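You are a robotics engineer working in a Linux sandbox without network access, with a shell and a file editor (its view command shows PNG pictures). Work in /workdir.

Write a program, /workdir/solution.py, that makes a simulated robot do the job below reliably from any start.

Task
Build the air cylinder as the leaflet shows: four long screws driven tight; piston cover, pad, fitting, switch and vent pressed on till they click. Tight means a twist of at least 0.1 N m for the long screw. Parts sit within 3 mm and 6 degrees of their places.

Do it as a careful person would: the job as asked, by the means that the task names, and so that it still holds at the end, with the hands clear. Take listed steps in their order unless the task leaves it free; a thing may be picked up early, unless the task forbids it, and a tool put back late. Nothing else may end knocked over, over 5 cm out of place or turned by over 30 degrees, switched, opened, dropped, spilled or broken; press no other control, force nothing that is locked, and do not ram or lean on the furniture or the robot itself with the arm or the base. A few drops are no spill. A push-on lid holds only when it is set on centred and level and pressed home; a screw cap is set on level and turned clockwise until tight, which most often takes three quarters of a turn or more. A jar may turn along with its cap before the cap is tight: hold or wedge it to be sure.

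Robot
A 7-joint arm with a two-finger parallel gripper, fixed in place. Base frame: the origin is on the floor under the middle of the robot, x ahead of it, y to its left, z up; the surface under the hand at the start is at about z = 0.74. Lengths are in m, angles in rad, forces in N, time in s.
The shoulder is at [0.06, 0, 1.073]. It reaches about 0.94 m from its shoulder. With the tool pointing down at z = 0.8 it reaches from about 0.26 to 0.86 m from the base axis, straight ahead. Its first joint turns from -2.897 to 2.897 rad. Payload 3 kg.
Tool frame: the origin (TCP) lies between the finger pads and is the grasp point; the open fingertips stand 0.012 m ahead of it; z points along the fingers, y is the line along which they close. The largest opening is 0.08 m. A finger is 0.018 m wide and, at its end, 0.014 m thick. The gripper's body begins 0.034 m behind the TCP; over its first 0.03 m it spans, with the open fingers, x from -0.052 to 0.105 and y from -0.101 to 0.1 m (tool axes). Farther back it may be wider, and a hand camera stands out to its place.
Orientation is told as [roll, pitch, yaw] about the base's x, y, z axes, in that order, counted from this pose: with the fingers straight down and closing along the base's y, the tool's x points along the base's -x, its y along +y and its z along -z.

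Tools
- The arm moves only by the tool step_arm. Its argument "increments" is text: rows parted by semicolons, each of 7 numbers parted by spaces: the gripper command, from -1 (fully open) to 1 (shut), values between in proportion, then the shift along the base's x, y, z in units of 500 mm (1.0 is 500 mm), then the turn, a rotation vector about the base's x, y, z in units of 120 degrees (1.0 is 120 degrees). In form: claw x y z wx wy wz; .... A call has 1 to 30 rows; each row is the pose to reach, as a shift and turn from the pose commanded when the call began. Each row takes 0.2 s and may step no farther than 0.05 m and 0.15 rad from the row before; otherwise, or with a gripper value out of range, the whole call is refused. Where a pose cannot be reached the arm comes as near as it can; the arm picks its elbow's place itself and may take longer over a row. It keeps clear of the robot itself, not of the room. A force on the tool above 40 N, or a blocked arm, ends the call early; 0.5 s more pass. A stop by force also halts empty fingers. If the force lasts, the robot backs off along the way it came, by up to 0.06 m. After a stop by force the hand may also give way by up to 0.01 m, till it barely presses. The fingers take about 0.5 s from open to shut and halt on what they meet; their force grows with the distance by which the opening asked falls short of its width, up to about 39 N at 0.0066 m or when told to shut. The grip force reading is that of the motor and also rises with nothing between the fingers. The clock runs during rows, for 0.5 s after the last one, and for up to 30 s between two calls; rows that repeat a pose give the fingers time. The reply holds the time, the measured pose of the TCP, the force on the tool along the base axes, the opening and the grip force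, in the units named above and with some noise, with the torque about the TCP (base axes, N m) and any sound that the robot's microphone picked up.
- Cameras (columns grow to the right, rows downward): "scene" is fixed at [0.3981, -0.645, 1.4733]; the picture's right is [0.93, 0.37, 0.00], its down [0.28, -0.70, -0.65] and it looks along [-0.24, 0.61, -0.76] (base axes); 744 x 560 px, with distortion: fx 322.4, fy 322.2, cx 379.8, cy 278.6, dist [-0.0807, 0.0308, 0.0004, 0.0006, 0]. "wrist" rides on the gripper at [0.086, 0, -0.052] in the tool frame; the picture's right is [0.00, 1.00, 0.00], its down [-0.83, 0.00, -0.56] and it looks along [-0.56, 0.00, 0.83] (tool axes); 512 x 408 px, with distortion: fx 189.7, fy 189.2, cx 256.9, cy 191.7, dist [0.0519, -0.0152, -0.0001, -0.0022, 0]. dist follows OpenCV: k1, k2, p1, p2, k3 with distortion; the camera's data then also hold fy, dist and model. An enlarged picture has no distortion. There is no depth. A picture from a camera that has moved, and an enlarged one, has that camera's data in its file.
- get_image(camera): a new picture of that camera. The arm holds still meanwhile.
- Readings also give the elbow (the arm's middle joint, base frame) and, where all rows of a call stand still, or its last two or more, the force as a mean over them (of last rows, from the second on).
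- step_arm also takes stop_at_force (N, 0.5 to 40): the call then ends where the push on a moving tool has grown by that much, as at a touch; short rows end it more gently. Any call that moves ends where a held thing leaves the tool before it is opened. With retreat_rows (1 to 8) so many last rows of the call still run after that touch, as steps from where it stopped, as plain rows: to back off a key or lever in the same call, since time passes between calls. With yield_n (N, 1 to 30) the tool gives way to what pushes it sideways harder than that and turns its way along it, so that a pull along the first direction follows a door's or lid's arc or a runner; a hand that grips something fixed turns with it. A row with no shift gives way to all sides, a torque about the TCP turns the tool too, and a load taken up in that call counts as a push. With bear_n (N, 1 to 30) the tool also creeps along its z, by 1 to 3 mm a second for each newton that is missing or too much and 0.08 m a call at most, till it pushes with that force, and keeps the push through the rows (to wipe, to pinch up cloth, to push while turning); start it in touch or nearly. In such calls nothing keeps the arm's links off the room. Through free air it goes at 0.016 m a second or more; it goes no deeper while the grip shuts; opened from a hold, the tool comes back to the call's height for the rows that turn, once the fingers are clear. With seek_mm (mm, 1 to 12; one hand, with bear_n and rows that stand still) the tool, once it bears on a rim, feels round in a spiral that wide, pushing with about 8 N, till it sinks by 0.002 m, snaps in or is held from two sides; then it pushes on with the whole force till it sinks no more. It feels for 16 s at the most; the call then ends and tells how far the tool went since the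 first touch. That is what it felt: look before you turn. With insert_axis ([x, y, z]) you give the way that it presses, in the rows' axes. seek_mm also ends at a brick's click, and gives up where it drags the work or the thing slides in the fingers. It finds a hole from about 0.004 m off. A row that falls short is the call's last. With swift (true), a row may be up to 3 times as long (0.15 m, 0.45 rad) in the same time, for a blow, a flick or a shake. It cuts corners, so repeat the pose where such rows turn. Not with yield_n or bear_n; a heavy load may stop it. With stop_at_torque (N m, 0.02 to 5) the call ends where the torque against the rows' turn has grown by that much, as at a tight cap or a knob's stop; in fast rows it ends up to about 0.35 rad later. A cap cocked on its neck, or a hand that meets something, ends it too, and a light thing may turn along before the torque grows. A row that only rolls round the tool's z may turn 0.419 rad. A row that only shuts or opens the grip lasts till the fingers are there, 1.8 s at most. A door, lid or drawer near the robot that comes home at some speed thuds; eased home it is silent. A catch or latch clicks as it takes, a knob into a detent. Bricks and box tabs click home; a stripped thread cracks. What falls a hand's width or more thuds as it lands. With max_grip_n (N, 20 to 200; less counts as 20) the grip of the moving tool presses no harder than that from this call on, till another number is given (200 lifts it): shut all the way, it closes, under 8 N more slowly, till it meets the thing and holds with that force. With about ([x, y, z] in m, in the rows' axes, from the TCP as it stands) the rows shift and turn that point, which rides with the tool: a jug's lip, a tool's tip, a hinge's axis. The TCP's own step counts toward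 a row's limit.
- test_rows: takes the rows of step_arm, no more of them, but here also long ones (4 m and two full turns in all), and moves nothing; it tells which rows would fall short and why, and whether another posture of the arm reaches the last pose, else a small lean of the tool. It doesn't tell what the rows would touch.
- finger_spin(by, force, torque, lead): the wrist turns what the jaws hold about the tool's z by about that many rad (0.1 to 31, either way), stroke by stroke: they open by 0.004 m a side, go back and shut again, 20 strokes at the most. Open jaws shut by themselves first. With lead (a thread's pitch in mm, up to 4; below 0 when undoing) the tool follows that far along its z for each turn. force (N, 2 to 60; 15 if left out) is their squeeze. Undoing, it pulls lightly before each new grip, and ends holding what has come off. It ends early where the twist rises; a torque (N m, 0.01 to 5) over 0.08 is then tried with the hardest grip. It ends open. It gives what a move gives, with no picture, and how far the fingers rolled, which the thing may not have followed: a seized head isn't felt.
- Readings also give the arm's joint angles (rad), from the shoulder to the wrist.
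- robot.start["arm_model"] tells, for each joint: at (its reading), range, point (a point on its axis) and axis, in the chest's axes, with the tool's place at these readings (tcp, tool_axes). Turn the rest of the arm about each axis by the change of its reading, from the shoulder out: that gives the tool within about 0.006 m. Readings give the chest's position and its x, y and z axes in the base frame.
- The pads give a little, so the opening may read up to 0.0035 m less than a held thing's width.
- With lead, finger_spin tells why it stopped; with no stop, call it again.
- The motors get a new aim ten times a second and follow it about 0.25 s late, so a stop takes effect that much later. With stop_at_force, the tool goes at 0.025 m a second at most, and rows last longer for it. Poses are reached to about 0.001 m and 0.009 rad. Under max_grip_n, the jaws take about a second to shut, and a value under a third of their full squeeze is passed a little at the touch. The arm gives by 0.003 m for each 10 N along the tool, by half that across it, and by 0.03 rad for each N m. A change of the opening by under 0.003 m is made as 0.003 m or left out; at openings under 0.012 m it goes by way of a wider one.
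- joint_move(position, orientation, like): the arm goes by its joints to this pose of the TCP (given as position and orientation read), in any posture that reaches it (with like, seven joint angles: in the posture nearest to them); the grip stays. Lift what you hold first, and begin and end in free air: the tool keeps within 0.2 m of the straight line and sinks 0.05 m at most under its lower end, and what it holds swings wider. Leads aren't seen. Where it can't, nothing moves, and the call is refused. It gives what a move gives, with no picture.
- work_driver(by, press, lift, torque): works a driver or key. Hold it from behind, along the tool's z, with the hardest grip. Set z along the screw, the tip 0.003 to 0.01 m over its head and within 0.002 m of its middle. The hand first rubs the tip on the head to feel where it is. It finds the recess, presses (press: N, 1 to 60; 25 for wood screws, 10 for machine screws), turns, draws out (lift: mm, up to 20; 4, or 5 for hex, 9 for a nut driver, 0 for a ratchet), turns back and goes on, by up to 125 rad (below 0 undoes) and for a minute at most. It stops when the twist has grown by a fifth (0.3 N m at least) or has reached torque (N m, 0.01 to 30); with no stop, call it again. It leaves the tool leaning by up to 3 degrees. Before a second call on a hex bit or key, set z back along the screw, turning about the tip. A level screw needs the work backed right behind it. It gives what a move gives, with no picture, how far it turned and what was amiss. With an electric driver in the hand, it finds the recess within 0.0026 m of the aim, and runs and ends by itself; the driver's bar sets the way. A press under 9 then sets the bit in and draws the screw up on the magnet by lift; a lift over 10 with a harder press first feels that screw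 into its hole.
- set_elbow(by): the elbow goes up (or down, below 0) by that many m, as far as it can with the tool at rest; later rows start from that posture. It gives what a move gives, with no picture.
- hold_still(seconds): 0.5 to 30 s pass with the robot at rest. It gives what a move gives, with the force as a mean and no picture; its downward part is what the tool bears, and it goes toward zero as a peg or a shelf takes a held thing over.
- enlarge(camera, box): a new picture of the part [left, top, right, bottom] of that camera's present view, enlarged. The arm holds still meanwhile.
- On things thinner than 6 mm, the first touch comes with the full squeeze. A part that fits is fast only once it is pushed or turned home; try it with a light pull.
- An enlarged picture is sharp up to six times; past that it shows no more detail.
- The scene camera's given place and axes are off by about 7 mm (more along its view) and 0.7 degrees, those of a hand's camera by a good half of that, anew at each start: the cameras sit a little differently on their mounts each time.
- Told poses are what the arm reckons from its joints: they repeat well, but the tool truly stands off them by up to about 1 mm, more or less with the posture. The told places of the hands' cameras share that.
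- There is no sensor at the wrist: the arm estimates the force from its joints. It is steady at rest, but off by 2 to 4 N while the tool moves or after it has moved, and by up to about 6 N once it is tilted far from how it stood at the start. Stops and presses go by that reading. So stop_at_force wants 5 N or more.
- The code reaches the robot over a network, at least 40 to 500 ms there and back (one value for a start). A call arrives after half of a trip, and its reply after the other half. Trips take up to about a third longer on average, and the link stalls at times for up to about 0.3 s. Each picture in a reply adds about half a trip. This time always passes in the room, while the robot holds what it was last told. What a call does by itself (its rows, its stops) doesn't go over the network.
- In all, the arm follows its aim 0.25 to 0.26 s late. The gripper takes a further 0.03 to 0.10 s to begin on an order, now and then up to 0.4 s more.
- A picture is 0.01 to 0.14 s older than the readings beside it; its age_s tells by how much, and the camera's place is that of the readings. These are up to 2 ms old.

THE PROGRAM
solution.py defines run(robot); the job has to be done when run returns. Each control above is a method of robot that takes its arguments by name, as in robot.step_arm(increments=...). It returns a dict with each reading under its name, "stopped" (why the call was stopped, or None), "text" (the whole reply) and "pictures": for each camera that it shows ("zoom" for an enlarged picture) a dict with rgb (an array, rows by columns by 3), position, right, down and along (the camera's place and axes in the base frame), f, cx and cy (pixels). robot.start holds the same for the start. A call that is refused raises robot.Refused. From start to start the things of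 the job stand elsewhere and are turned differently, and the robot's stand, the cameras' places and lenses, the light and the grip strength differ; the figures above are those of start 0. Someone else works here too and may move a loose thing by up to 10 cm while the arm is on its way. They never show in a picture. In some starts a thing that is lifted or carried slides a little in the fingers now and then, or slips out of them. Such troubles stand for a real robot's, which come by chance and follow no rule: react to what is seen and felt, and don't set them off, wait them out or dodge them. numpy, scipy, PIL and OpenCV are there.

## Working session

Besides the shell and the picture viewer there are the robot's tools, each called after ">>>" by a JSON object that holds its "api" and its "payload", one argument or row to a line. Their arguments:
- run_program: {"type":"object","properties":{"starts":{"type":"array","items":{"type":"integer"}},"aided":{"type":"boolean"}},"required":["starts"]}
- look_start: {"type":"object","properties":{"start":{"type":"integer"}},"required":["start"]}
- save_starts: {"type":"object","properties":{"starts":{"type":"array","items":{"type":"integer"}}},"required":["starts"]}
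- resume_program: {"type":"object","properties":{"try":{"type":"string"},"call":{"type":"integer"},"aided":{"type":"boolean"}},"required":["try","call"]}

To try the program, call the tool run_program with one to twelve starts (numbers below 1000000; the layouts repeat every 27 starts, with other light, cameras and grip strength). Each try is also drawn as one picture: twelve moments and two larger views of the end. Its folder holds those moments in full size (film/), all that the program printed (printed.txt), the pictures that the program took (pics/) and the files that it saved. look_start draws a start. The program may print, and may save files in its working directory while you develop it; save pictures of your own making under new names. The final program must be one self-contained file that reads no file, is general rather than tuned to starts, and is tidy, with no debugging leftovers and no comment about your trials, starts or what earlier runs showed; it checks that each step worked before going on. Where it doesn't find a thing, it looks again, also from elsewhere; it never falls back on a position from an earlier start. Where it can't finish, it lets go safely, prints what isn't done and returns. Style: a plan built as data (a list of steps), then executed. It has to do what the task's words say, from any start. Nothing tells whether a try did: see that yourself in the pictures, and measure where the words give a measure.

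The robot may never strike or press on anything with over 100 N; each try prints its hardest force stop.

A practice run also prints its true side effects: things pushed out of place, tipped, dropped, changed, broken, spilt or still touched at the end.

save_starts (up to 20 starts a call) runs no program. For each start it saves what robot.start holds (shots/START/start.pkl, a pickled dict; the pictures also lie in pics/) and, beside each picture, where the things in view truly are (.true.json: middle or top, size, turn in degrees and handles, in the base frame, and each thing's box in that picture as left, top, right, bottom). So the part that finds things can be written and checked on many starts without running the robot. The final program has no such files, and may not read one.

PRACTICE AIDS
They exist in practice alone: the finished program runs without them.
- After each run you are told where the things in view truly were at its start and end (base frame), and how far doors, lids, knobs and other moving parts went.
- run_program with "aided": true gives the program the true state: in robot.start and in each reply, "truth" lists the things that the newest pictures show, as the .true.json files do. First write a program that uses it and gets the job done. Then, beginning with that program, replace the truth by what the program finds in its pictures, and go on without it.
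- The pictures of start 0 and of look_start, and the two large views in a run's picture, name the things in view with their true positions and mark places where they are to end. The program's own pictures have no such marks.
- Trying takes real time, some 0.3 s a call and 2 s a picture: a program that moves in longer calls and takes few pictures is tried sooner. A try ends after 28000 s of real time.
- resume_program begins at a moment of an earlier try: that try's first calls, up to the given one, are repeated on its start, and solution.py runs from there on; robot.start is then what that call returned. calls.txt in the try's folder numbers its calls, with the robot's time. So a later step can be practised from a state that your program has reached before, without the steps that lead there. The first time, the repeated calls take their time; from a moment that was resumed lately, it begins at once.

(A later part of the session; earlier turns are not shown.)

>>> {"api": "run_program", "payload": {
  "starts": [0,1,2,3,4,5,6,8,9,10,11,12],
  "aided": true
}}

```text
start 0: the program ran to its end; ended at 29 s after 20 calls; force stops 0; side effects: none; picture: runs/015_start0/film.png
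truly, at the start (base frame, m): piston rod middle [0.409, 0.489, 0.818], turned -143.0 degrees; piston seal middle [0.687, 0.413, 0.744], turned -152.0 degrees; magnet ring middle [0.313, 0.529, 0.744], turned 25.0 degrees; piston seal middle [0.456, 0.416, 0.744], turned 70.0 degrees; return spring middle [0.333, 0.467, 0.76], turned -177.0 degrees; bumper ring middle [0.62, 0.429, 0.744], turned -141.0 degrees; barrel gasket middle [0.378, 0.333, 0.758], turned -56.0 degrees; cylinder barrel middle [0.711, -0.038, 0.79], turned -29.0 degrees; front cap middle [0.503, 0.265, 0.755], turned -61.0 degrees; rod bush middle [0.626, 0.155, 0.751], turned -103.0 degrees; wiper ring middle [0.717, 0.045, 0.744], turned 130.0 degrees; piston cover middle [0.431, 0.674, 0.744], turned 36.0 degrees; stopper pad middle [0.902, -0.092, 0.751], turned -88.0 degrees; air fitting middle [0.218, 0.532, 0.748], turned 149.0 degrees; vent filter middle [0.697, 0.308, 0.748], turned 112.0 degrees; piston switch middle [0.537, 0.465, 0.775], turned -48.0 degrees
truly, at the end (base frame, m): piston rod middle [0.409, 0.489, 0.818], turned -143.0 degrees; piston seal middle [0.687, 0.413, 0.744], turned -152.0 degrees; magnet ring middle [0.313, 0.529, 0.744], turned 25.0 degrees; piston seal middle [0.456, 0.416, 0.744], turned 70.0 degrees; return spring middle [0.333, 0.467, 0.76], turned -177.0 degrees; bumper ring middle [0.62, 0.429, 0.744], turned -141.0 degrees; barrel gasket middle [0.378, 0.333, 0.758], turned -56.0 degrees; cylinder barrel middle [0.711, -0.038, 0.79], turned -29.0 degrees; front cap middle [0.503, 0.265, 0.755], turned -61.0 degrees; rod bush middle [0.626, 0.155, 0.751], turned -103.0 degrees; wiper ring middle [0.717, 0.045, 0.744], turned 130.0 degrees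; piston cover middle [0.431, 0.674, 0.744], turned 36.0 degrees; stopper pad middle [0.902, -0.092, 0.751], turned -88.0 degrees; air fitting middle [0.218, 0.532, 0.748], turned 149.0 degrees; vent filter middle [0.697, 0.308, 0.748], turned 112.0 degrees; piston switch middle [0.537, 0.465, 0.775], turned -48.0 degrees
10 7 [0.  0.5 7.3] [0.6121 0.286  0.7391] [ 0.2  0.9 -0.3]

start 1: the program crashed; ended at 4 s after 3 calls; force stops 0; side effects: none; picture: runs/015_start1/film.png
truly, at the start (base frame, m): piston rod middle [0.098, 0.759, 0.818], turned 143.0 degrees; piston seal middle [0.236, 0.459, 0.744], turned -65.0 degrees; magnet ring middle [0.436, 0.679, 0.744], turned -134.0 degrees; piston seal middle [-0.005, 0.74, 0.744], turned -111.0 degrees; return spring middle [0.159, 0.681, 0.76], turned 139.0 degrees; bumper ring middle [0.084, 0.669, 0.744], turned 0.0 degrees; barrel gasket middle [0.226, 0.575, 0.758], turned -71.0 degrees; cylinder barrel middle [0.553, 0.519, 0.79], turned -112.0 degrees; front cap middle [0.318, 0.407, 0.752], turned -35.0 degrees; rod bush middle [0.645, 0.203, 0.751], turned 38.0 degrees; wiper ring middle [0.366, 0.279, 0.744], turned -173.0 degrees; piston cover middle [0.151, 0.615, 0.744], turned 62.0 degrees; stopper pad middle [0.548, 0.225, 0.751], turned 2.0 degrees; air fitting middle [0.455, 0.591, 0.748], turned 136.0 degrees; vent filter middle [0.324, 0.594, 0.748], turned 127.0 degrees; piston switch middle [0.274, 0.709, 0.775], turned -75.0 degrees
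truly, at the end (base frame, m): piston rod middle [0.098, 0.759, 0.818], turned 143.0 degrees; piston seal middle [0.236, 0.459, 0.744], turned -65.0 degrees; magnet ring middle [0.436, 0.679, 0.744], turned -134.0 degrees; piston seal middle [-0.005, 0.74, 0.744], turned -111.0 degrees; return spring middle [0.159, 0.681, 0.76], turned 139.0 degrees; bumper ring middle [0.084, 0.669, 0.744], turned 0.0 degrees; barrel gasket middle [0.226, 0.575, 0.758], turned -71.0 degrees; cylinder barrel middle [0.553, 0.519, 0.79], turned -112.0 degrees; front cap middle [0.318, 0.407, 0.752], turned -35.0 degrees; rod bush middle [0.645, 0.203, 0.751], turned 38.0 degrees; wiper ring middle [0.366, 0.279, 0.744], turned -173.0 degrees; piston cover middle [0.151, 0.615, 0.744], turned 62.0 degrees; stopper pad middle [0.548, 0.225, 0.751], turned 2.0 degrees; air fitting middle [0.455, 0.591, 0.748], turned 136.0 degrees; vent filter middle [0.324, 0.594, 0.748], turned 127.0 degrees; piston switch middle [0.274, 0.709, 0.775], turned -75.0 degrees
Traceback (most recent call last):
  File "solution.py", line 1133, in run
    try: wide=sv.calibrate()
              ~~~~~~~~~~~~^^
  File "solution.py", line 1101, in calibrate
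    self.fixture = self.find_fixture()
                   ~~~~~~~~~~~~~~~~~^^
  File "solution.py", line 1083, in find_fixture
    view = self.look_from(apply(middle, [-0.02, 0, 0.52]), corners, yaw)
  File "solution.py", line 1073, in look_from
    self.pilot.travel(tool, postures[0])
    ~~~~~~~~~~~~~~~~~^^^^^^^^^^^^^^^^^^^
  File "solution.py", line 1049, in travel
    arrived = arrived and self.arm.swing(self.chain.forward(leg)[0], leg)
                          ~~~~~~~~~~~~~~^^^^^^^^^^^^^^^^^^^^^^^^^^^^^^^^^
  File "solution.py", line 873, in swing
    self.read(self.robot.joint_move(position=goal[:3, 3].tolist(), orientation=angles.tolist(),
              ~~~~~~~~~~~~~~~~~~~~~^^^^^^^^^^^^^^^^^^^^^^^^^^^^^^^^^^^^^^^^^^^^^^^^^^^^^^^^^^^^
Refused: it found no way there; nothing moved

start 2: the program ran to its end; ended at 36 s after 24 calls; force stops 0; side effects: none; picture: runs/015_start2/film.png
truly, at the start (base frame, m): piston rod middle [0.214, 0.53, 0.753], turned 119.0 degrees; piston seal middle [0.417, 0.365, 0.744], turned -125.0 degrees; magnet ring middle [0.198, 0.614, 0.744], turned 63.0 degrees; piston seal middle [0.521, 0.525, 0.744], turned 136.0 degrees; return spring middle [0.323, 0.717, 0.76], turned -81.0 degrees; bumper ring middle [0.263, 0.442, 0.744], turned 12.0 degrees; barrel gasket middle [0.355, 0.414, 0.758], turned -47.0 degrees; cylinder barrel middle [0.482, 0.244, 0.79], turned 93.0 degrees; front cap middle [0.607, 0.084, 0.752], turned 136.0 degrees; rod bush middle [0.615, 0.44, 0.751], turned -30.0 degrees; wiper ring middle [0.811, -0.045, 0.744], turned 118.0 degrees; piston cover middle [0.139, 0.511, 0.744], turned -136.0 degrees; stopper pad middle [0.715, 0.307, 0.751], turned 137.0 degrees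; air fitting middle [0.305, 0.524, 0.748], turned -39.0 degrees; vent filter middle [0.54, 0.648, 0.748], turned -15.0 degrees; piston switch middle [0.42, 0.526, 0.775], turned -42.0 degrees
truly, at the end (base frame, m): piston rod middle [0.214, 0.53, 0.753], turned 119.0 degrees; piston seal middle [0.417, 0.365, 0.744], turned -125.0 degrees; magnet ring middle [0.198, 0.614, 0.744], turned 63.0 degrees; piston seal middle [0.521, 0.525, 0.744], turned 136.0 degrees; return spring middle [0.323, 0.717, 0.76], turned -81.0 degrees; bumper ring middle [0.263, 0.442, 0.744], turned 12.0 degrees; barrel gasket middle [0.355, 0.414, 0.758], turned -47.0 degrees; cylinder barrel middle [0.482, 0.244, 0.79], turned 93.0 degrees; front cap middle [0.607, 0.084, 0.752], turned 136.0 degrees; rod bush middle [0.615, 0.44, 0.751], turned -30.0 degrees; wiper ring middle [0.811, -0.045, 0.744], turned 118.0 degrees; piston cover middle [0.139, 0.511, 0.744], turned -136.0 degrees; stopper pad middle [0.715, 0.307, 0.751], turned 137.0 degrees; air fitting middle [0.305, 0.524, 0.748], turned -39.0 degrees; vent filter middle [0.54, 0.648, 0.748], turned -15.0 degrees; piston switch middle [0.42, 0.526, 0.775], turned -42.0 degrees
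12 7 [ 2.4 -0.3 -1. ] [0.542  0.3568 0.7397] [-0.7  0.4 -0.2]

start 3: the program ran to its end; ended at 29 s after 20 calls; force stops 0; side effects: none; picture: runs/015_start3/film.png
truly, at the start (base frame, m): piston rod middle [0.748, 0.532, 0.754], turned -82.0 degrees; piston seal middle [0.627, 0.514, 0.744], turned -2.0 degrees; magnet ring middle [0.531, 0.14, 0.744], turned 76.0 degrees; piston seal middle [0.598, 0.341, 0.744], turned -105.0 degrees; return spring middle [0.531, 0.293, 0.76], turned -104.0 degrees; bumper ring middle [0.411, 0.35, 0.744], turned 113.0 degrees; barrel gasket middle [0.469, 0.231, 0.758], turned -56.0 degrees; cylinder barrel middle [0.614, 0.045, 0.79], turned -176.0 degrees; front cap middle [0.735, -0.075, 0.753], turned -148.0 degrees; rod bush middle [0.932, -0.165, 0.751], turned -6.0 degrees; piston cover middle [0.308, 0.321, 0.744], turned -21.0 degrees; stopper pad middle [0.837, -0.202, 0.751], turned 142.0 degrees; air fitting middle [0.274, 0.499, 0.748], turned -143.0 degrees; vent filter middle [0.36, 0.477, 0.748], turned -91.0 degrees; piston switch middle [0.499, 0.361, 0.775], turned -55.0 degrees; long screw middle [0.792, -0.01, 0.815], turned -44.0 degrees
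truly, at the end (base frame, m): piston rod middle [0.748, 0.532, 0.754], turned -82.0 degrees; piston seal middle [0.627, 0.514, 0.744], turned -2.0 degrees; magnet ring middle [0.531, 0.14, 0.744], turned 76.0 degrees; piston seal middle [0.598, 0.341, 0.744], turned -105.0 degrees; return spring middle [0.531, 0.293, 0.76], turned -104.0 degrees; bumper ring middle [0.411, 0.35, 0.744], turned 113.0 degrees; barrel gasket middle [0.469, 0.231, 0.758], turned -56.0 degrees; cylinder barrel middle [0.614, 0.045, 0.79], turned -176.0 degrees; front cap middle [0.735, -0.075, 0.753], turned -148.0 degrees; rod bush middle [0.932, -0.165, 0.751], turned -6.0 degrees; piston cover middle [0.308, 0.321, 0.744], turned -21.0 degrees; stopper pad middle [0.837, -0.202, 0.751], turned 142.0 degrees; air fitting middle [0.274, 0.499, 0.748], turned -143.0 degrees; vent filter middle [0.36, 0.477, 0.748], turned -91.0 degrees; piston switch middle [0.499, 0.361, 0.775], turned -55.0 degrees; long screw middle [0.792, -0.01, 0.815], turned -44.0 degrees
10 7 [-0.  -0.7 -2.8] [0.646  0.1794 0.7392] [ 0.4  1.1 -0. ]

start 4: the program ran to its end; ended at 25 s after 20 calls; force stops 0; side effects: none; picture: runs/015_start4/film.png
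truly, at the start (base frame, m): piston rod middle [0.427, 0.562, 0.818], turned 165.0 degrees; piston seal middle [0.6, 0.322, 0.744], turned 70.0 degrees; magnet ring middle [0.231, 0.431, 0.744], turned -41.0 degrees; piston seal middle [0.327, 0.818, 0.744], turned 50.0 degrees; return spring middle [0.067, 0.602, 0.76], turned -47.0 degrees; bumper ring middle [0.35, 0.72, 0.744], turned 15.0 degrees; barrel gasket middle [0.338, 0.429, 0.758], turned -22.0 degrees; cylinder barrel middle [0.642, 0.386, 0.79], turned 56.0 degrees; front cap middle [0.485, 0.201, 0.753], turned 88.0 degrees; rod bush middle [0.672, -0.024, 0.751], turned 115.0 degrees; piston cover middle [0.362, 0.628, 0.744], turned 48.0 degrees; stopper pad middle [0.577, 0.051, 0.751], turned -125.0 degrees; air fitting middle [0.521, 0.455, 0.748], turned 3.0 degrees; vent filter middle [0.188, 0.537, 0.748], turned 11.0 degrees; piston switch middle [0.301, 0.524, 0.775], turned -53.0 degrees; long screw middle [0.629, 0.141, 0.815], turned -45.0 degrees
truly, at the end (base frame, m): piston rod middle [0.427, 0.562, 0.818], turned 165.0 degrees; piston seal middle [0.6, 0.322, 0.744], turned 70.0 degrees; magnet ring middle [0.231, 0.431, 0.744], turned -41.0 degrees; piston seal middle [0.327, 0.818, 0.744], turned 50.0 degrees; return spring middle [0.067, 0.602, 0.76], turned -47.0 degrees; bumper ring middle [0.35, 0.72, 0.744], turned 15.0 degrees; barrel gasket middle [0.338, 0.429, 0.758], turned -22.0 degrees; cylinder barrel middle [0.642, 0.386, 0.79], turned 56.0 degrees; front cap middle [0.485, 0.201, 0.753], turned 88.0 degrees; rod bush middle [0.672, -0.024, 0.751], turned 115.0 degrees; wiper ring middle [0.719, 0.3, 0.744], turned 67.0 degrees; piston cover middle [0.362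, 0.628, 0.744], turned 48.0 degrees; stopper pad middle [0.577, 0.051, 0.751], turned -125.0 degrees; air fitting middle [0.521, 0.455, 0.748], turned 3.0 degrees; vent filter middle [0.188, 0.537, 0.748], turned 11.0 degrees; piston switch middle [0.301, 0.524, 0.775], turned -53.0 degrees
10 7 [ 2.4  2.6 -2.7] [0.4708 0.356  0.7395] [-0.3  0.7  0.1]

start 5: the program ran to its end; ended at 28 s after 20 calls; force stops 0; side effects: none; picture: runs/015_start5/film.png
truly, at the start (base frame, m): piston rod middle [0.357, 0.463, 0.753], turned -104.0 degrees; piston seal middle [0.299, 0.421, 0.744], turned -166.0 degrees; magnet ring middle [0.462, 0.361, 0.744], turned 5.0 degrees; piston seal middle [0.242, 0.495, 0.744], turned -114.0 degrees; return spring middle [0.218, 0.6, 0.76], turned 139.0 degrees; bumper ring middle [0.431, 0.09, 0.744], turned 55.0 degrees; barrel gasket middle [0.392, 0.297, 0.758], turned -9.0 degrees; cylinder barrel middle [0.672, 0.265, 0.79], turned 19.0 degrees; front cap middle [0.627, 0.107, 0.758], turned -123.0 degrees; rod bush middle [0.471, 0.133, 0.751], turned -117.0 degrees; wiper ring middle [0.686, 0.161, 0.744], turned 109.0 degrees; piston cover middle [0.205, 0.351, 0.744], turned -132.0 degrees; stopper pad middle [0.935, -0.126, 0.751], turned 80.0 degrees; air fitting middle [0.335, 0.6, 0.748], turned -26.0 degrees; vent filter middle [0.191, 0.436, 0.748], turned 109.0 degrees; piston switch middle [0.502, 0.438, 0.775], turned -44.0 degrees
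truly, at the end (base frame, m): piston rod middle [0.357, 0.463, 0.753], turned -104.0 degrees; piston seal middle [0.299, 0.421, 0.744], turned -166.0 degrees; magnet ring middle [0.462, 0.361, 0.744], turned 5.0 degrees; piston seal middle [0.242, 0.495, 0.744], turned -114.0 degrees; return spring middle [0.218, 0.6, 0.76], turned 139.0 degrees; bumper ring middle [0.431, 0.09, 0.744], turned 55.0 degrees; barrel gasket middle [0.392, 0.297, 0.758], turned -9.0 degrees; cylinder barrel middle [0.672, 0.265, 0.79], turned 19.0 degrees; front cap middle [0.627, 0.107, 0.758], turned -123.0 degrees; rod bush middle [0.471, 0.133, 0.751], turned -117.0 degrees; wiper ring middle [0.686, 0.161, 0.744], turned 109.0 degrees; piston cover middle [0.205, 0.351, 0.744], turned -132.0 degrees; stopper pad middle [0.935, -0.126, 0.751], turned 80.0 degrees; air fitting middle [0.335, 0.6, 0.748], turned -26.0 degrees; vent filter middle [0.191, 0.436, 0.748], turned 109.0 degrees; piston switch middle [0.502, 0.438, 0.775], turned -44.0 degrees
10 7 [-0.2  2.7  4.2] [0.54   0.2152 0.7404] [ 0.5  0.5 -0.1]

start 6: the program ran to its end; ended at 25 s after 20 calls; force stops 0; side effects: none; picture: runs/015_start6/film.png
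truly, at the start (base frame, m): piston rod middle [0.134, 0.591, 0.818], turned -13.0 degrees; piston seal middle [-0.142, 0.647, 0.744], turned 77.0 degrees; magnet ring middle [0.05, 0.455, 0.744], turned -89.0 degrees; piston seal middle [0.308, 0.42, 0.744], turned 21.0 degrees; return spring middle [0.081, 0.554, 0.76], turned 17.0 degrees; bumper ring middle [-0.129, 0.583, 0.744], turned -134.0 degrees; barrel gasket middle [0.158, 0.476, 0.758], turned -26.0 degrees; cylinder barrel middle [0.357, 0.731, 0.79], turned -130.0 degrees; front cap middle [0.426, 0.458, 0.754], turned 26.0 degrees; rod bush middle [0.711, 0.464, 0.751], turned -63.0 degrees; wiper ring middle [0.603, 0.486, 0.744], turned 76.0 degrees; piston cover middle [0.19, 0.697, 0.744], turned 141.0 degrees; stopper pad middle [0.549, 0.463, 0.751], turned -175.0 degrees; air fitting middle [0.035, 0.48, 0.748], turned 32.0 degrees; vent filter middle [-0.043, 0.577, 0.748], turned 17.0 degrees; piston switch middle [0.103, 0.664, 0.775], turned -2.0 degrees
truly, at the end (base frame, m): piston rod middle [0.134, 0.591, 0.818], turned -13.0 degrees; piston seal middle [-0.142, 0.647, 0.744], turned 77.0 degrees; magnet ring middle [0.05, 0.455, 0.744], turned -89.0 degrees; piston seal middle [0.308, 0.42, 0.744], turned 21.0 degrees; return spring middle [0.081, 0.554, 0.76], turned 17.0 degrees; bumper ring middle [-0.129, 0.583, 0.744], turned -134.0 degrees; barrel gasket middle [0.158, 0.476, 0.758], turned -26.0 degrees; cylinder barrel middle [0.357, 0.731, 0.79], turned -130.0 degrees; front cap middle [0.426, 0.458, 0.754], turned 26.0 degrees; rod bush middle [0.711, 0.464, 0.751], turned -63.0 degrees; wiper ring middle [0.603, 0.486, 0.744], turned 76.0 degrees; piston cover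 middle [0.19, 0.697, 0.744], turned 141.0 degrees; stopper pad middle [0.549, 0.463, 0.751], turned -175.0 degrees; air fitting middle [0.035, 0.48, 0.748], turned 32.0 degrees; vent filter middle [-0.043, 0.577, 0.748], turned 17.0 degrees; piston switch middle [0.103, 0.664, 0.775], turned -2.0 degrees
10 7 [ 1.9 -0.1  1.7] [0.2809 0.5845 0.7397] [-0.7  0.9 -0.2]

start 8: the program ran to its end; ended at 30 s after 24 calls; force stops 0; side effects: none; picture: runs/015_start8/film.png
truly, at the start (base frame, m): piston rod middle [0.456, 0.575, 0.818], turned -148.0 degrees; piston seal middle [0.391, 0.544, 0.744], turned -60.0 degrees; magnet ring middle [0.069, 0.686, 0.744], turned -33.0 degrees; piston seal middle [0.162, 0.571, 0.744], turned -178.0 degrees; return spring middle [0.068, 0.793, 0.76], turned 65.0 degrees; bumper ring middle [0.207, 0.629, 0.744], turned -108.0 degrees; barrel gasket middle [0.301, 0.507, 0.758], turned -47.0 degrees; cylinder barrel middle [0.544, 0.53, 0.79], turned -48.0 degrees; front cap middle [0.393, 0.344, 0.752], turned 172.0 degrees; rod bush middle [0.538, 0.146, 0.751], turned -37.0 degrees; wiper ring middle [0.59, 0.445, 0.744], turned -60.0 degrees; piston cover middle [0.123, 0.724, 0.744], turned -75.0 degrees; stopper pad middle [0.731, 0.01, 0.751], turned 69.0 degrees; air fitting middle [0.246, 0.591, 0.748], turned -126.0 degrees; vent filter middle [0.192, 0.551, 0.748], turned -99.0 degrees; piston switch middle [0.364, 0.633, 0.775], turned -55.0 degrees
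truly, at the end (base frame, m): piston rod middle [0.456, 0.575, 0.818], turned -148.0 degrees; piston seal middle [0.391, 0.544, 0.744], turned -60.0 degrees; magnet ring middle [0.069, 0.686, 0.744], turned -33.0 degrees; piston seal middle [0.162, 0.571, 0.744], turned -178.0 degrees; return spring middle [0.068, 0.793, 0.76], turned 65.0 degrees; bumper ring middle [0.207, 0.629, 0.744], turned -108.0 degrees; barrel gasket middle [0.301, 0.507, 0.758], turned -47.0 degrees; cylinder barrel middle [0.544, 0.53, 0.79], turned -48.0 degrees; front cap middle [0.393, 0.344, 0.752], turned 172.0 degrees; rod bush middle [0.538, 0.146, 0.751], turned -37.0 degrees; wiper ring middle [0.59, 0.445, 0.744], turned -60.0 degrees; piston cover middle [0.123, 0.724, 0.744], turned -75.0 degrees; stopper pad middle [0.731, 0.01, 0.751], turned 69.0 degrees; air fitting middle [0.246, 0.591, 0.748], turned -126.0 degrees; vent filter middle [0.192, 0.551, 0.748], turned -99.0 degrees; piston switch middle [0.364, 0.633, 0.775], turned -55.0 degrees
12 7 [-4.1  0.6 -1.8] [0.4695 0.4273 0.7401] [ 0.4  0.6 -0.3]

start 9: the program ran to its end; ended at 29 s after 22 calls; force stops 0; side effects: none; picture: runs/015_start9/film.png
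truly, at the start (base frame, m): piston rod middle [0.298, 0.433, 0.818], turned 166.0 degrees; piston seal middle [0.398, 0.182, 0.744], turned 67.0 degrees; magnet ring middle [0.119, 0.405, 0.744], turned 49.0 degrees; piston seal middle [0.187, 0.375, 0.744], turned 19.0 degrees; return spring middle [0.101, 0.476, 0.76], turned -69.0 degrees; bumper ring middle [0.479, 0.423, 0.744], turned 97.0 degrees; barrel gasket middle [0.299, 0.318, 0.758], turned -43.0 degrees; cylinder barrel middle [0.542, 0.383, 0.79], turned -153.0 degrees; front cap middle [0.437, 0.176, 0.753], turned 57.0 degrees; rod bush middle [0.653, 0.255, 0.751], turned -155.0 degrees; wiper ring middle [0.808, -0.132, 0.744], turned -72.0 degrees; piston cover middle [0.086, 0.551, 0.744], turned 71.0 degrees; stopper pad middle [0.618, -0.026, 0.751], turned -132.0 degrees; air fitting middle [0.174, 0.518, 0.748], turned 14.0 degrees; vent filter middle [0.203, 0.642, 0.748], turned 133.0 degrees; piston switch middle [0.38, 0.492, 0.775], turned -38.0 degrees
truly, at the end (base frame, m): piston rod middle [0.298, 0.433, 0.818], turned 166.0 degrees; piston seal middle [0.398, 0.182, 0.744], turned 67.0 degrees; magnet ring middle [0.119, 0.405, 0.744], turned 49.0 degrees; piston seal middle [0.187, 0.375, 0.744], turned 19.0 degrees; return spring middle [0.101, 0.476, 0.76], turned -69.0 degrees; bumper ring middle [0.479, 0.423, 0.744], turned 97.0 degrees; barrel gasket middle [0.299, 0.318, 0.758], turned -43.0 degrees; cylinder barrel middle [0.542, 0.383, 0.79], turned -153.0 degrees; front cap middle [0.437, 0.176, 0.753], turned 57.0 degrees; rod bush middle [0.653, 0.255, 0.751], turned -155.0 degrees; wiper ring middle [0.808, -0.132, 0.744], turned -72.0 degrees; piston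 cover middle [0.086, 0.551, 0.744], turned 71.0 degrees; stopper pad middle [0.618, -0.026, 0.751], turned -132.0 degrees; air fitting middle [0.174, 0.518, 0.748], turned 14.0 degrees; vent filter middle [0.203, 0.642, 0.748], turned 133.0 degrees; piston switch middle [0.38, 0.492, 0.775], turned -38.0 degrees
11 7 [-5.6  2.9  1.6] [0.4703 0.2853 0.7401] [ 0.1  0.9 -0.1]

start 10: the program ran to its end; ended at 25 s after 20 calls; force stops 0; side effects: none; picture: runs/015_start10/film.png
truly, at the start (base frame, m): piston rod middle [0.415, 0.609, 0.818], turned 20.0 degrees; piston seal middle [0.388, 0.671, 0.744], turned 162.0 degrees; magnet ring middle [0.238, 0.577, 0.744], turned 90.0 degrees; piston seal middle [0.326, 0.284, 0.744], turned -149.0 degrees; return spring middle [0.284, 0.397, 0.76], turned -4.0 degrees; bumper ring middle [0.21, 0.44, 0.744], turned -49.0 degrees; barrel gasket middle [0.383, 0.355, 0.758], turned -51.0 degrees; cylinder barrel middle [0.686, 0.188, 0.79], turned -152.0 degrees; front cap middle [0.496, 0.164, 0.752], turned -36.0 degrees; rod bush middle [0.791, -0.156, 0.751], turned 143.0 degrees; wiper ring middle [0.542, 0.102, 0.744], turned 27.0 degrees; piston cover middle [0.654, 0.349, 0.744], turned 102.0 degrees; stopper pad middle [0.933, -0.038, 0.751], turned 168.0 degrees; air fitting middle [0.312, 0.629, 0.748], turned 39.0 degrees; vent filter middle [0.235, 0.489, 0.748], turned -104.0 degrees; piston switch middle [0.479, 0.41, 0.775], turned -47.0 degrees
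truly, at the end (base frame, m): piston rod middle [0.415, 0.609, 0.818], turned 20.0 degrees; piston seal middle [0.388, 0.671, 0.744], turned 162.0 degrees; magnet ring middle [0.238, 0.577, 0.744], turned 90.0 degrees; piston seal middle [0.326, 0.284, 0.744], turned -149.0 degrees; return spring middle [0.284, 0.397, 0.76], turned -4.0 degrees; bumper ring middle [0.21, 0.44, 0.744], turned -49.0 degrees; barrel gasket middle [0.383, 0.355, 0.758], turned -51.0 degrees; cylinder barrel middle [0.686, 0.188, 0.79], turned -152.0 degrees; front cap middle [0.496, 0.164, 0.752], turned -36.0 degrees; rod bush middle [0.791, -0.156, 0.751], turned 143.0 degrees; wiper ring middle [0.542, 0.102, 0.744], turned 27.0 degrees; piston cover middle [0.654, 0.349, 0.744], turned 102.0 degrees; stopper pad middle [0.933, -0.038, 0.751], turned 168.0 degrees; air fitting middle [0.312, 0.629, 0.748], turned 39.0 degrees; vent filter middle [0.235, 0.489, 0.748], turned -104.0 degrees; piston switch middle [0.479, 0.41, 0.775], turned -47.0 degrees
10 7 [ 3.8  0.4 -1.8] [0.5772 0.2512 0.7397] [-0.6 -0.3 -0.1]

start 11: the program ran to its end; ended at 26 s after 20 calls; force stops 0; side effects: none; picture: runs/015_start11/film.png
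truly, at the start (base frame, m): piston rod middle [0.103, 0.802, 0.818], turned -97.0 degrees; piston seal middle [-0.006, 0.666, 0.744], turned -165.0 degrees; magnet ring middle [0.223, 0.366, 0.744], turned -50.0 degrees; piston seal middle [0.129, 0.636, 0.744], turned 170.0 degrees; return spring middle [0.36, 0.651, 0.76], turned -117.0 degrees; bumper ring middle [0.037, 0.577, 0.744], turned 119.0 degrees; barrel gasket middle [0.201, 0.526, 0.758], turned -16.0 degrees; cylinder barrel middle [0.386, 0.575, 0.79], turned -145.0 degrees; front cap middle [0.365, 0.322, 0.752], turned 75.0 degrees; rod bush middle [0.28, 0.391, 0.751], turned 71.0 degrees; wiper ring middle [0.465, 0.165, 0.744], turned -60.0 degrees; piston cover middle [0.296, 0.756, 0.744], turned -128.0 degrees; stopper pad middle [0.762, 0.127, 0.751], turned -74.0 degrees; air fitting middle [0.118, 0.61, 0.75], turned 169.0 degrees; vent filter middle [0.48, 0.47, 0.748], turned -133.0 degrees; piston switch middle [0.279, 0.603, 0.775], turned -54.0 degrees
truly, at the end (base frame, m): piston rod middle [0.103, 0.802, 0.818], turned -97.0 degrees; piston seal middle [-0.006, 0.666, 0.744], turned -165.0 degrees; magnet ring middle [0.223, 0.366, 0.744], turned -50.0 degrees; piston seal middle [0.129, 0.636, 0.744], turned 170.0 degrees; return spring middle [0.36, 0.651, 0.76], turned -117.0 degrees; bumper ring middle [0.037, 0.577, 0.744], turned 119.0 degrees; barrel gasket middle [0.201, 0.526, 0.758], turned -16.0 degrees; cylinder barrel middle [0.386, 0.575, 0.79], turned -145.0 degrees; front cap middle [0.365, 0.322, 0.752], turned 75.0 degrees; rod bush middle [0.28, 0.391, 0.751], turned 71.0 degrees; wiper ring middle [0.465, 0.165, 0.744], turned -60.0 degrees; piston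 cover middle [0.296, 0.756, 0.744], turned -128.0 degrees; stopper pad middle [0.762, 0.127, 0.751], turned -74.0 degrees; air fitting middle [0.118, 0.61, 0.75], turned 169.0 degrees; vent filter middle [0.48, 0.47, 0.748], turned -133.0 degrees; piston switch middle [0.279, 0.603, 0.775], turned -54.0 degrees
10 7 [ 0.6 -1.5 -2.3] [0.4003 0.427  0.7398] [-1.   0.5 -0.1]

start 12: the program ran to its end; ended at 28 s after 22 calls; force stops 0; side effects: none; picture: runs/015_start12/film.png
truly, at the start (base frame, m): piston rod middle [0.214, 0.641, 0.818], turned -28.0 degrees; piston seal middle [0.31, 0.418, 0.744], turned 94.0 degrees; magnet ring middle [0.121, 0.71, 0.744], turned -160.0 degrees; piston seal middle [0.397, 0.743, 0.744], turned 55.0 degrees; return spring middle [0.059, 0.751, 0.76], turned -158.0 degrees; bumper ring middle [0.172, 0.614, 0.744], turned -127.0 degrees; barrel gasket middle [0.252, 0.572, 0.758], turned -35.0 degrees; cylinder barrel middle [0.424, 0.654, 0.79], turned -127.0 degrees; front cap middle [0.604, 0.481, 0.752], turned -102.0 degrees; rod bush middle [0.578, 0.143, 0.751], turned 1.0 degrees; wiper ring middle [0.731, 0.196, 0.744], turned 158.0 degrees; piston cover middle [0.154, 0.542, 0.744], turned 75.0 degrees; stopper pad middle [0.705, 0.098, 0.751], turned -128.0 degrees; air fitting middle [0.103, 0.776, 0.748], turned 82.0 degrees; vent filter middle [0.254, 0.468, 0.748], turned 89.0 degrees; piston switch middle [0.299, 0.675, 0.775], turned -48.0 degrees
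truly, at the end (base frame, m): piston rod middle [0.214, 0.641, 0.818], turned -28.0 degrees; piston seal middle [0.31, 0.418, 0.744], turned 94.0 degrees; magnet ring middle [0.121, 0.71, 0.744], turned -160.0 degrees; piston seal middle [0.397, 0.743, 0.744], turned 55.0 degrees; return spring middle [0.059, 0.751, 0.76], turned -158.0 degrees; bumper ring middle [0.172, 0.614, 0.744], turned -127.0 degrees; barrel gasket middle [0.252, 0.572, 0.758], turned -35.0 degrees; cylinder barrel middle [0.424, 0.654, 0.79], turned -127.0 degrees; front cap middle [0.604, 0.481, 0.752], turned -102.0 degrees; rod bush middle [0.578, 0.143, 0.751], turned 1.0 degrees; wiper ring middle [0.731, 0.196, 0.744], turned 158.0 degrees; piston cover middle [0.154, 0.542, 0.744], turned 75.0 degrees; stopper pad middle [0.705, 0.098, 0.751], turned -128.0 degrees; air fitting middle [0.103, 0.776, 0.748], turned 82.0 degrees; vent filter middle [0.254, 0.468, 0.748], turned 89.0 degrees; piston switch middle [0.299, 0.675, 0.775], turned -48.0 degrees
11 7 [-5.   0.9  4.2] [0.4001 0.497  0.7401] [ 0.5  0.6 -0. ]
```

```bash
cd /workdir; ls dev dev/src; wc -l dev/src/*; ls runs
```

```text
dev:
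base.py
cal1.py
cal2.py
cal3.py
cal4.py
cal5.py
cal6.py
col1.py
e1.py
e2.py
e3.py
eye4.pkl
hand.py
leaf.png
lib.py
m0.png
m12.png
m6.png
mont.py
rect.py
show.png
show.py
show2.png
src
stitch.py
sv.py
t.py
tr.py

dev/src:
10_basics.py
20_shapes.py
30_models.py
40_sight.py
45_finding.py
50_arm.py
60_room.py
70_survey.py
  104 dev/src/10_basics.py
  177 dev/src/20_shapes.py
  140 dev/src/30_models.py
  205 dev/src/40_sight.py
  124 dev/src/45_finding.py
  194 dev/src/50_arm.py
  111 dev/src/60_room.py
   65 dev/src/70_survey.py
 1120 total
002_start1
004_start4
005_start4
006_start4
007_start4
008_start4
009_start11
009_start14
009_start2
009_start22
009_start3
009_start7
010_start4
011_start4
012_start4
013_start4
013_start7
014_start7
015_start0
015_start1
015_start10
015_start11
015_start12
015_start2
015_start3
015_start4
015_start5
015_start6
015_start8
015_start9
```

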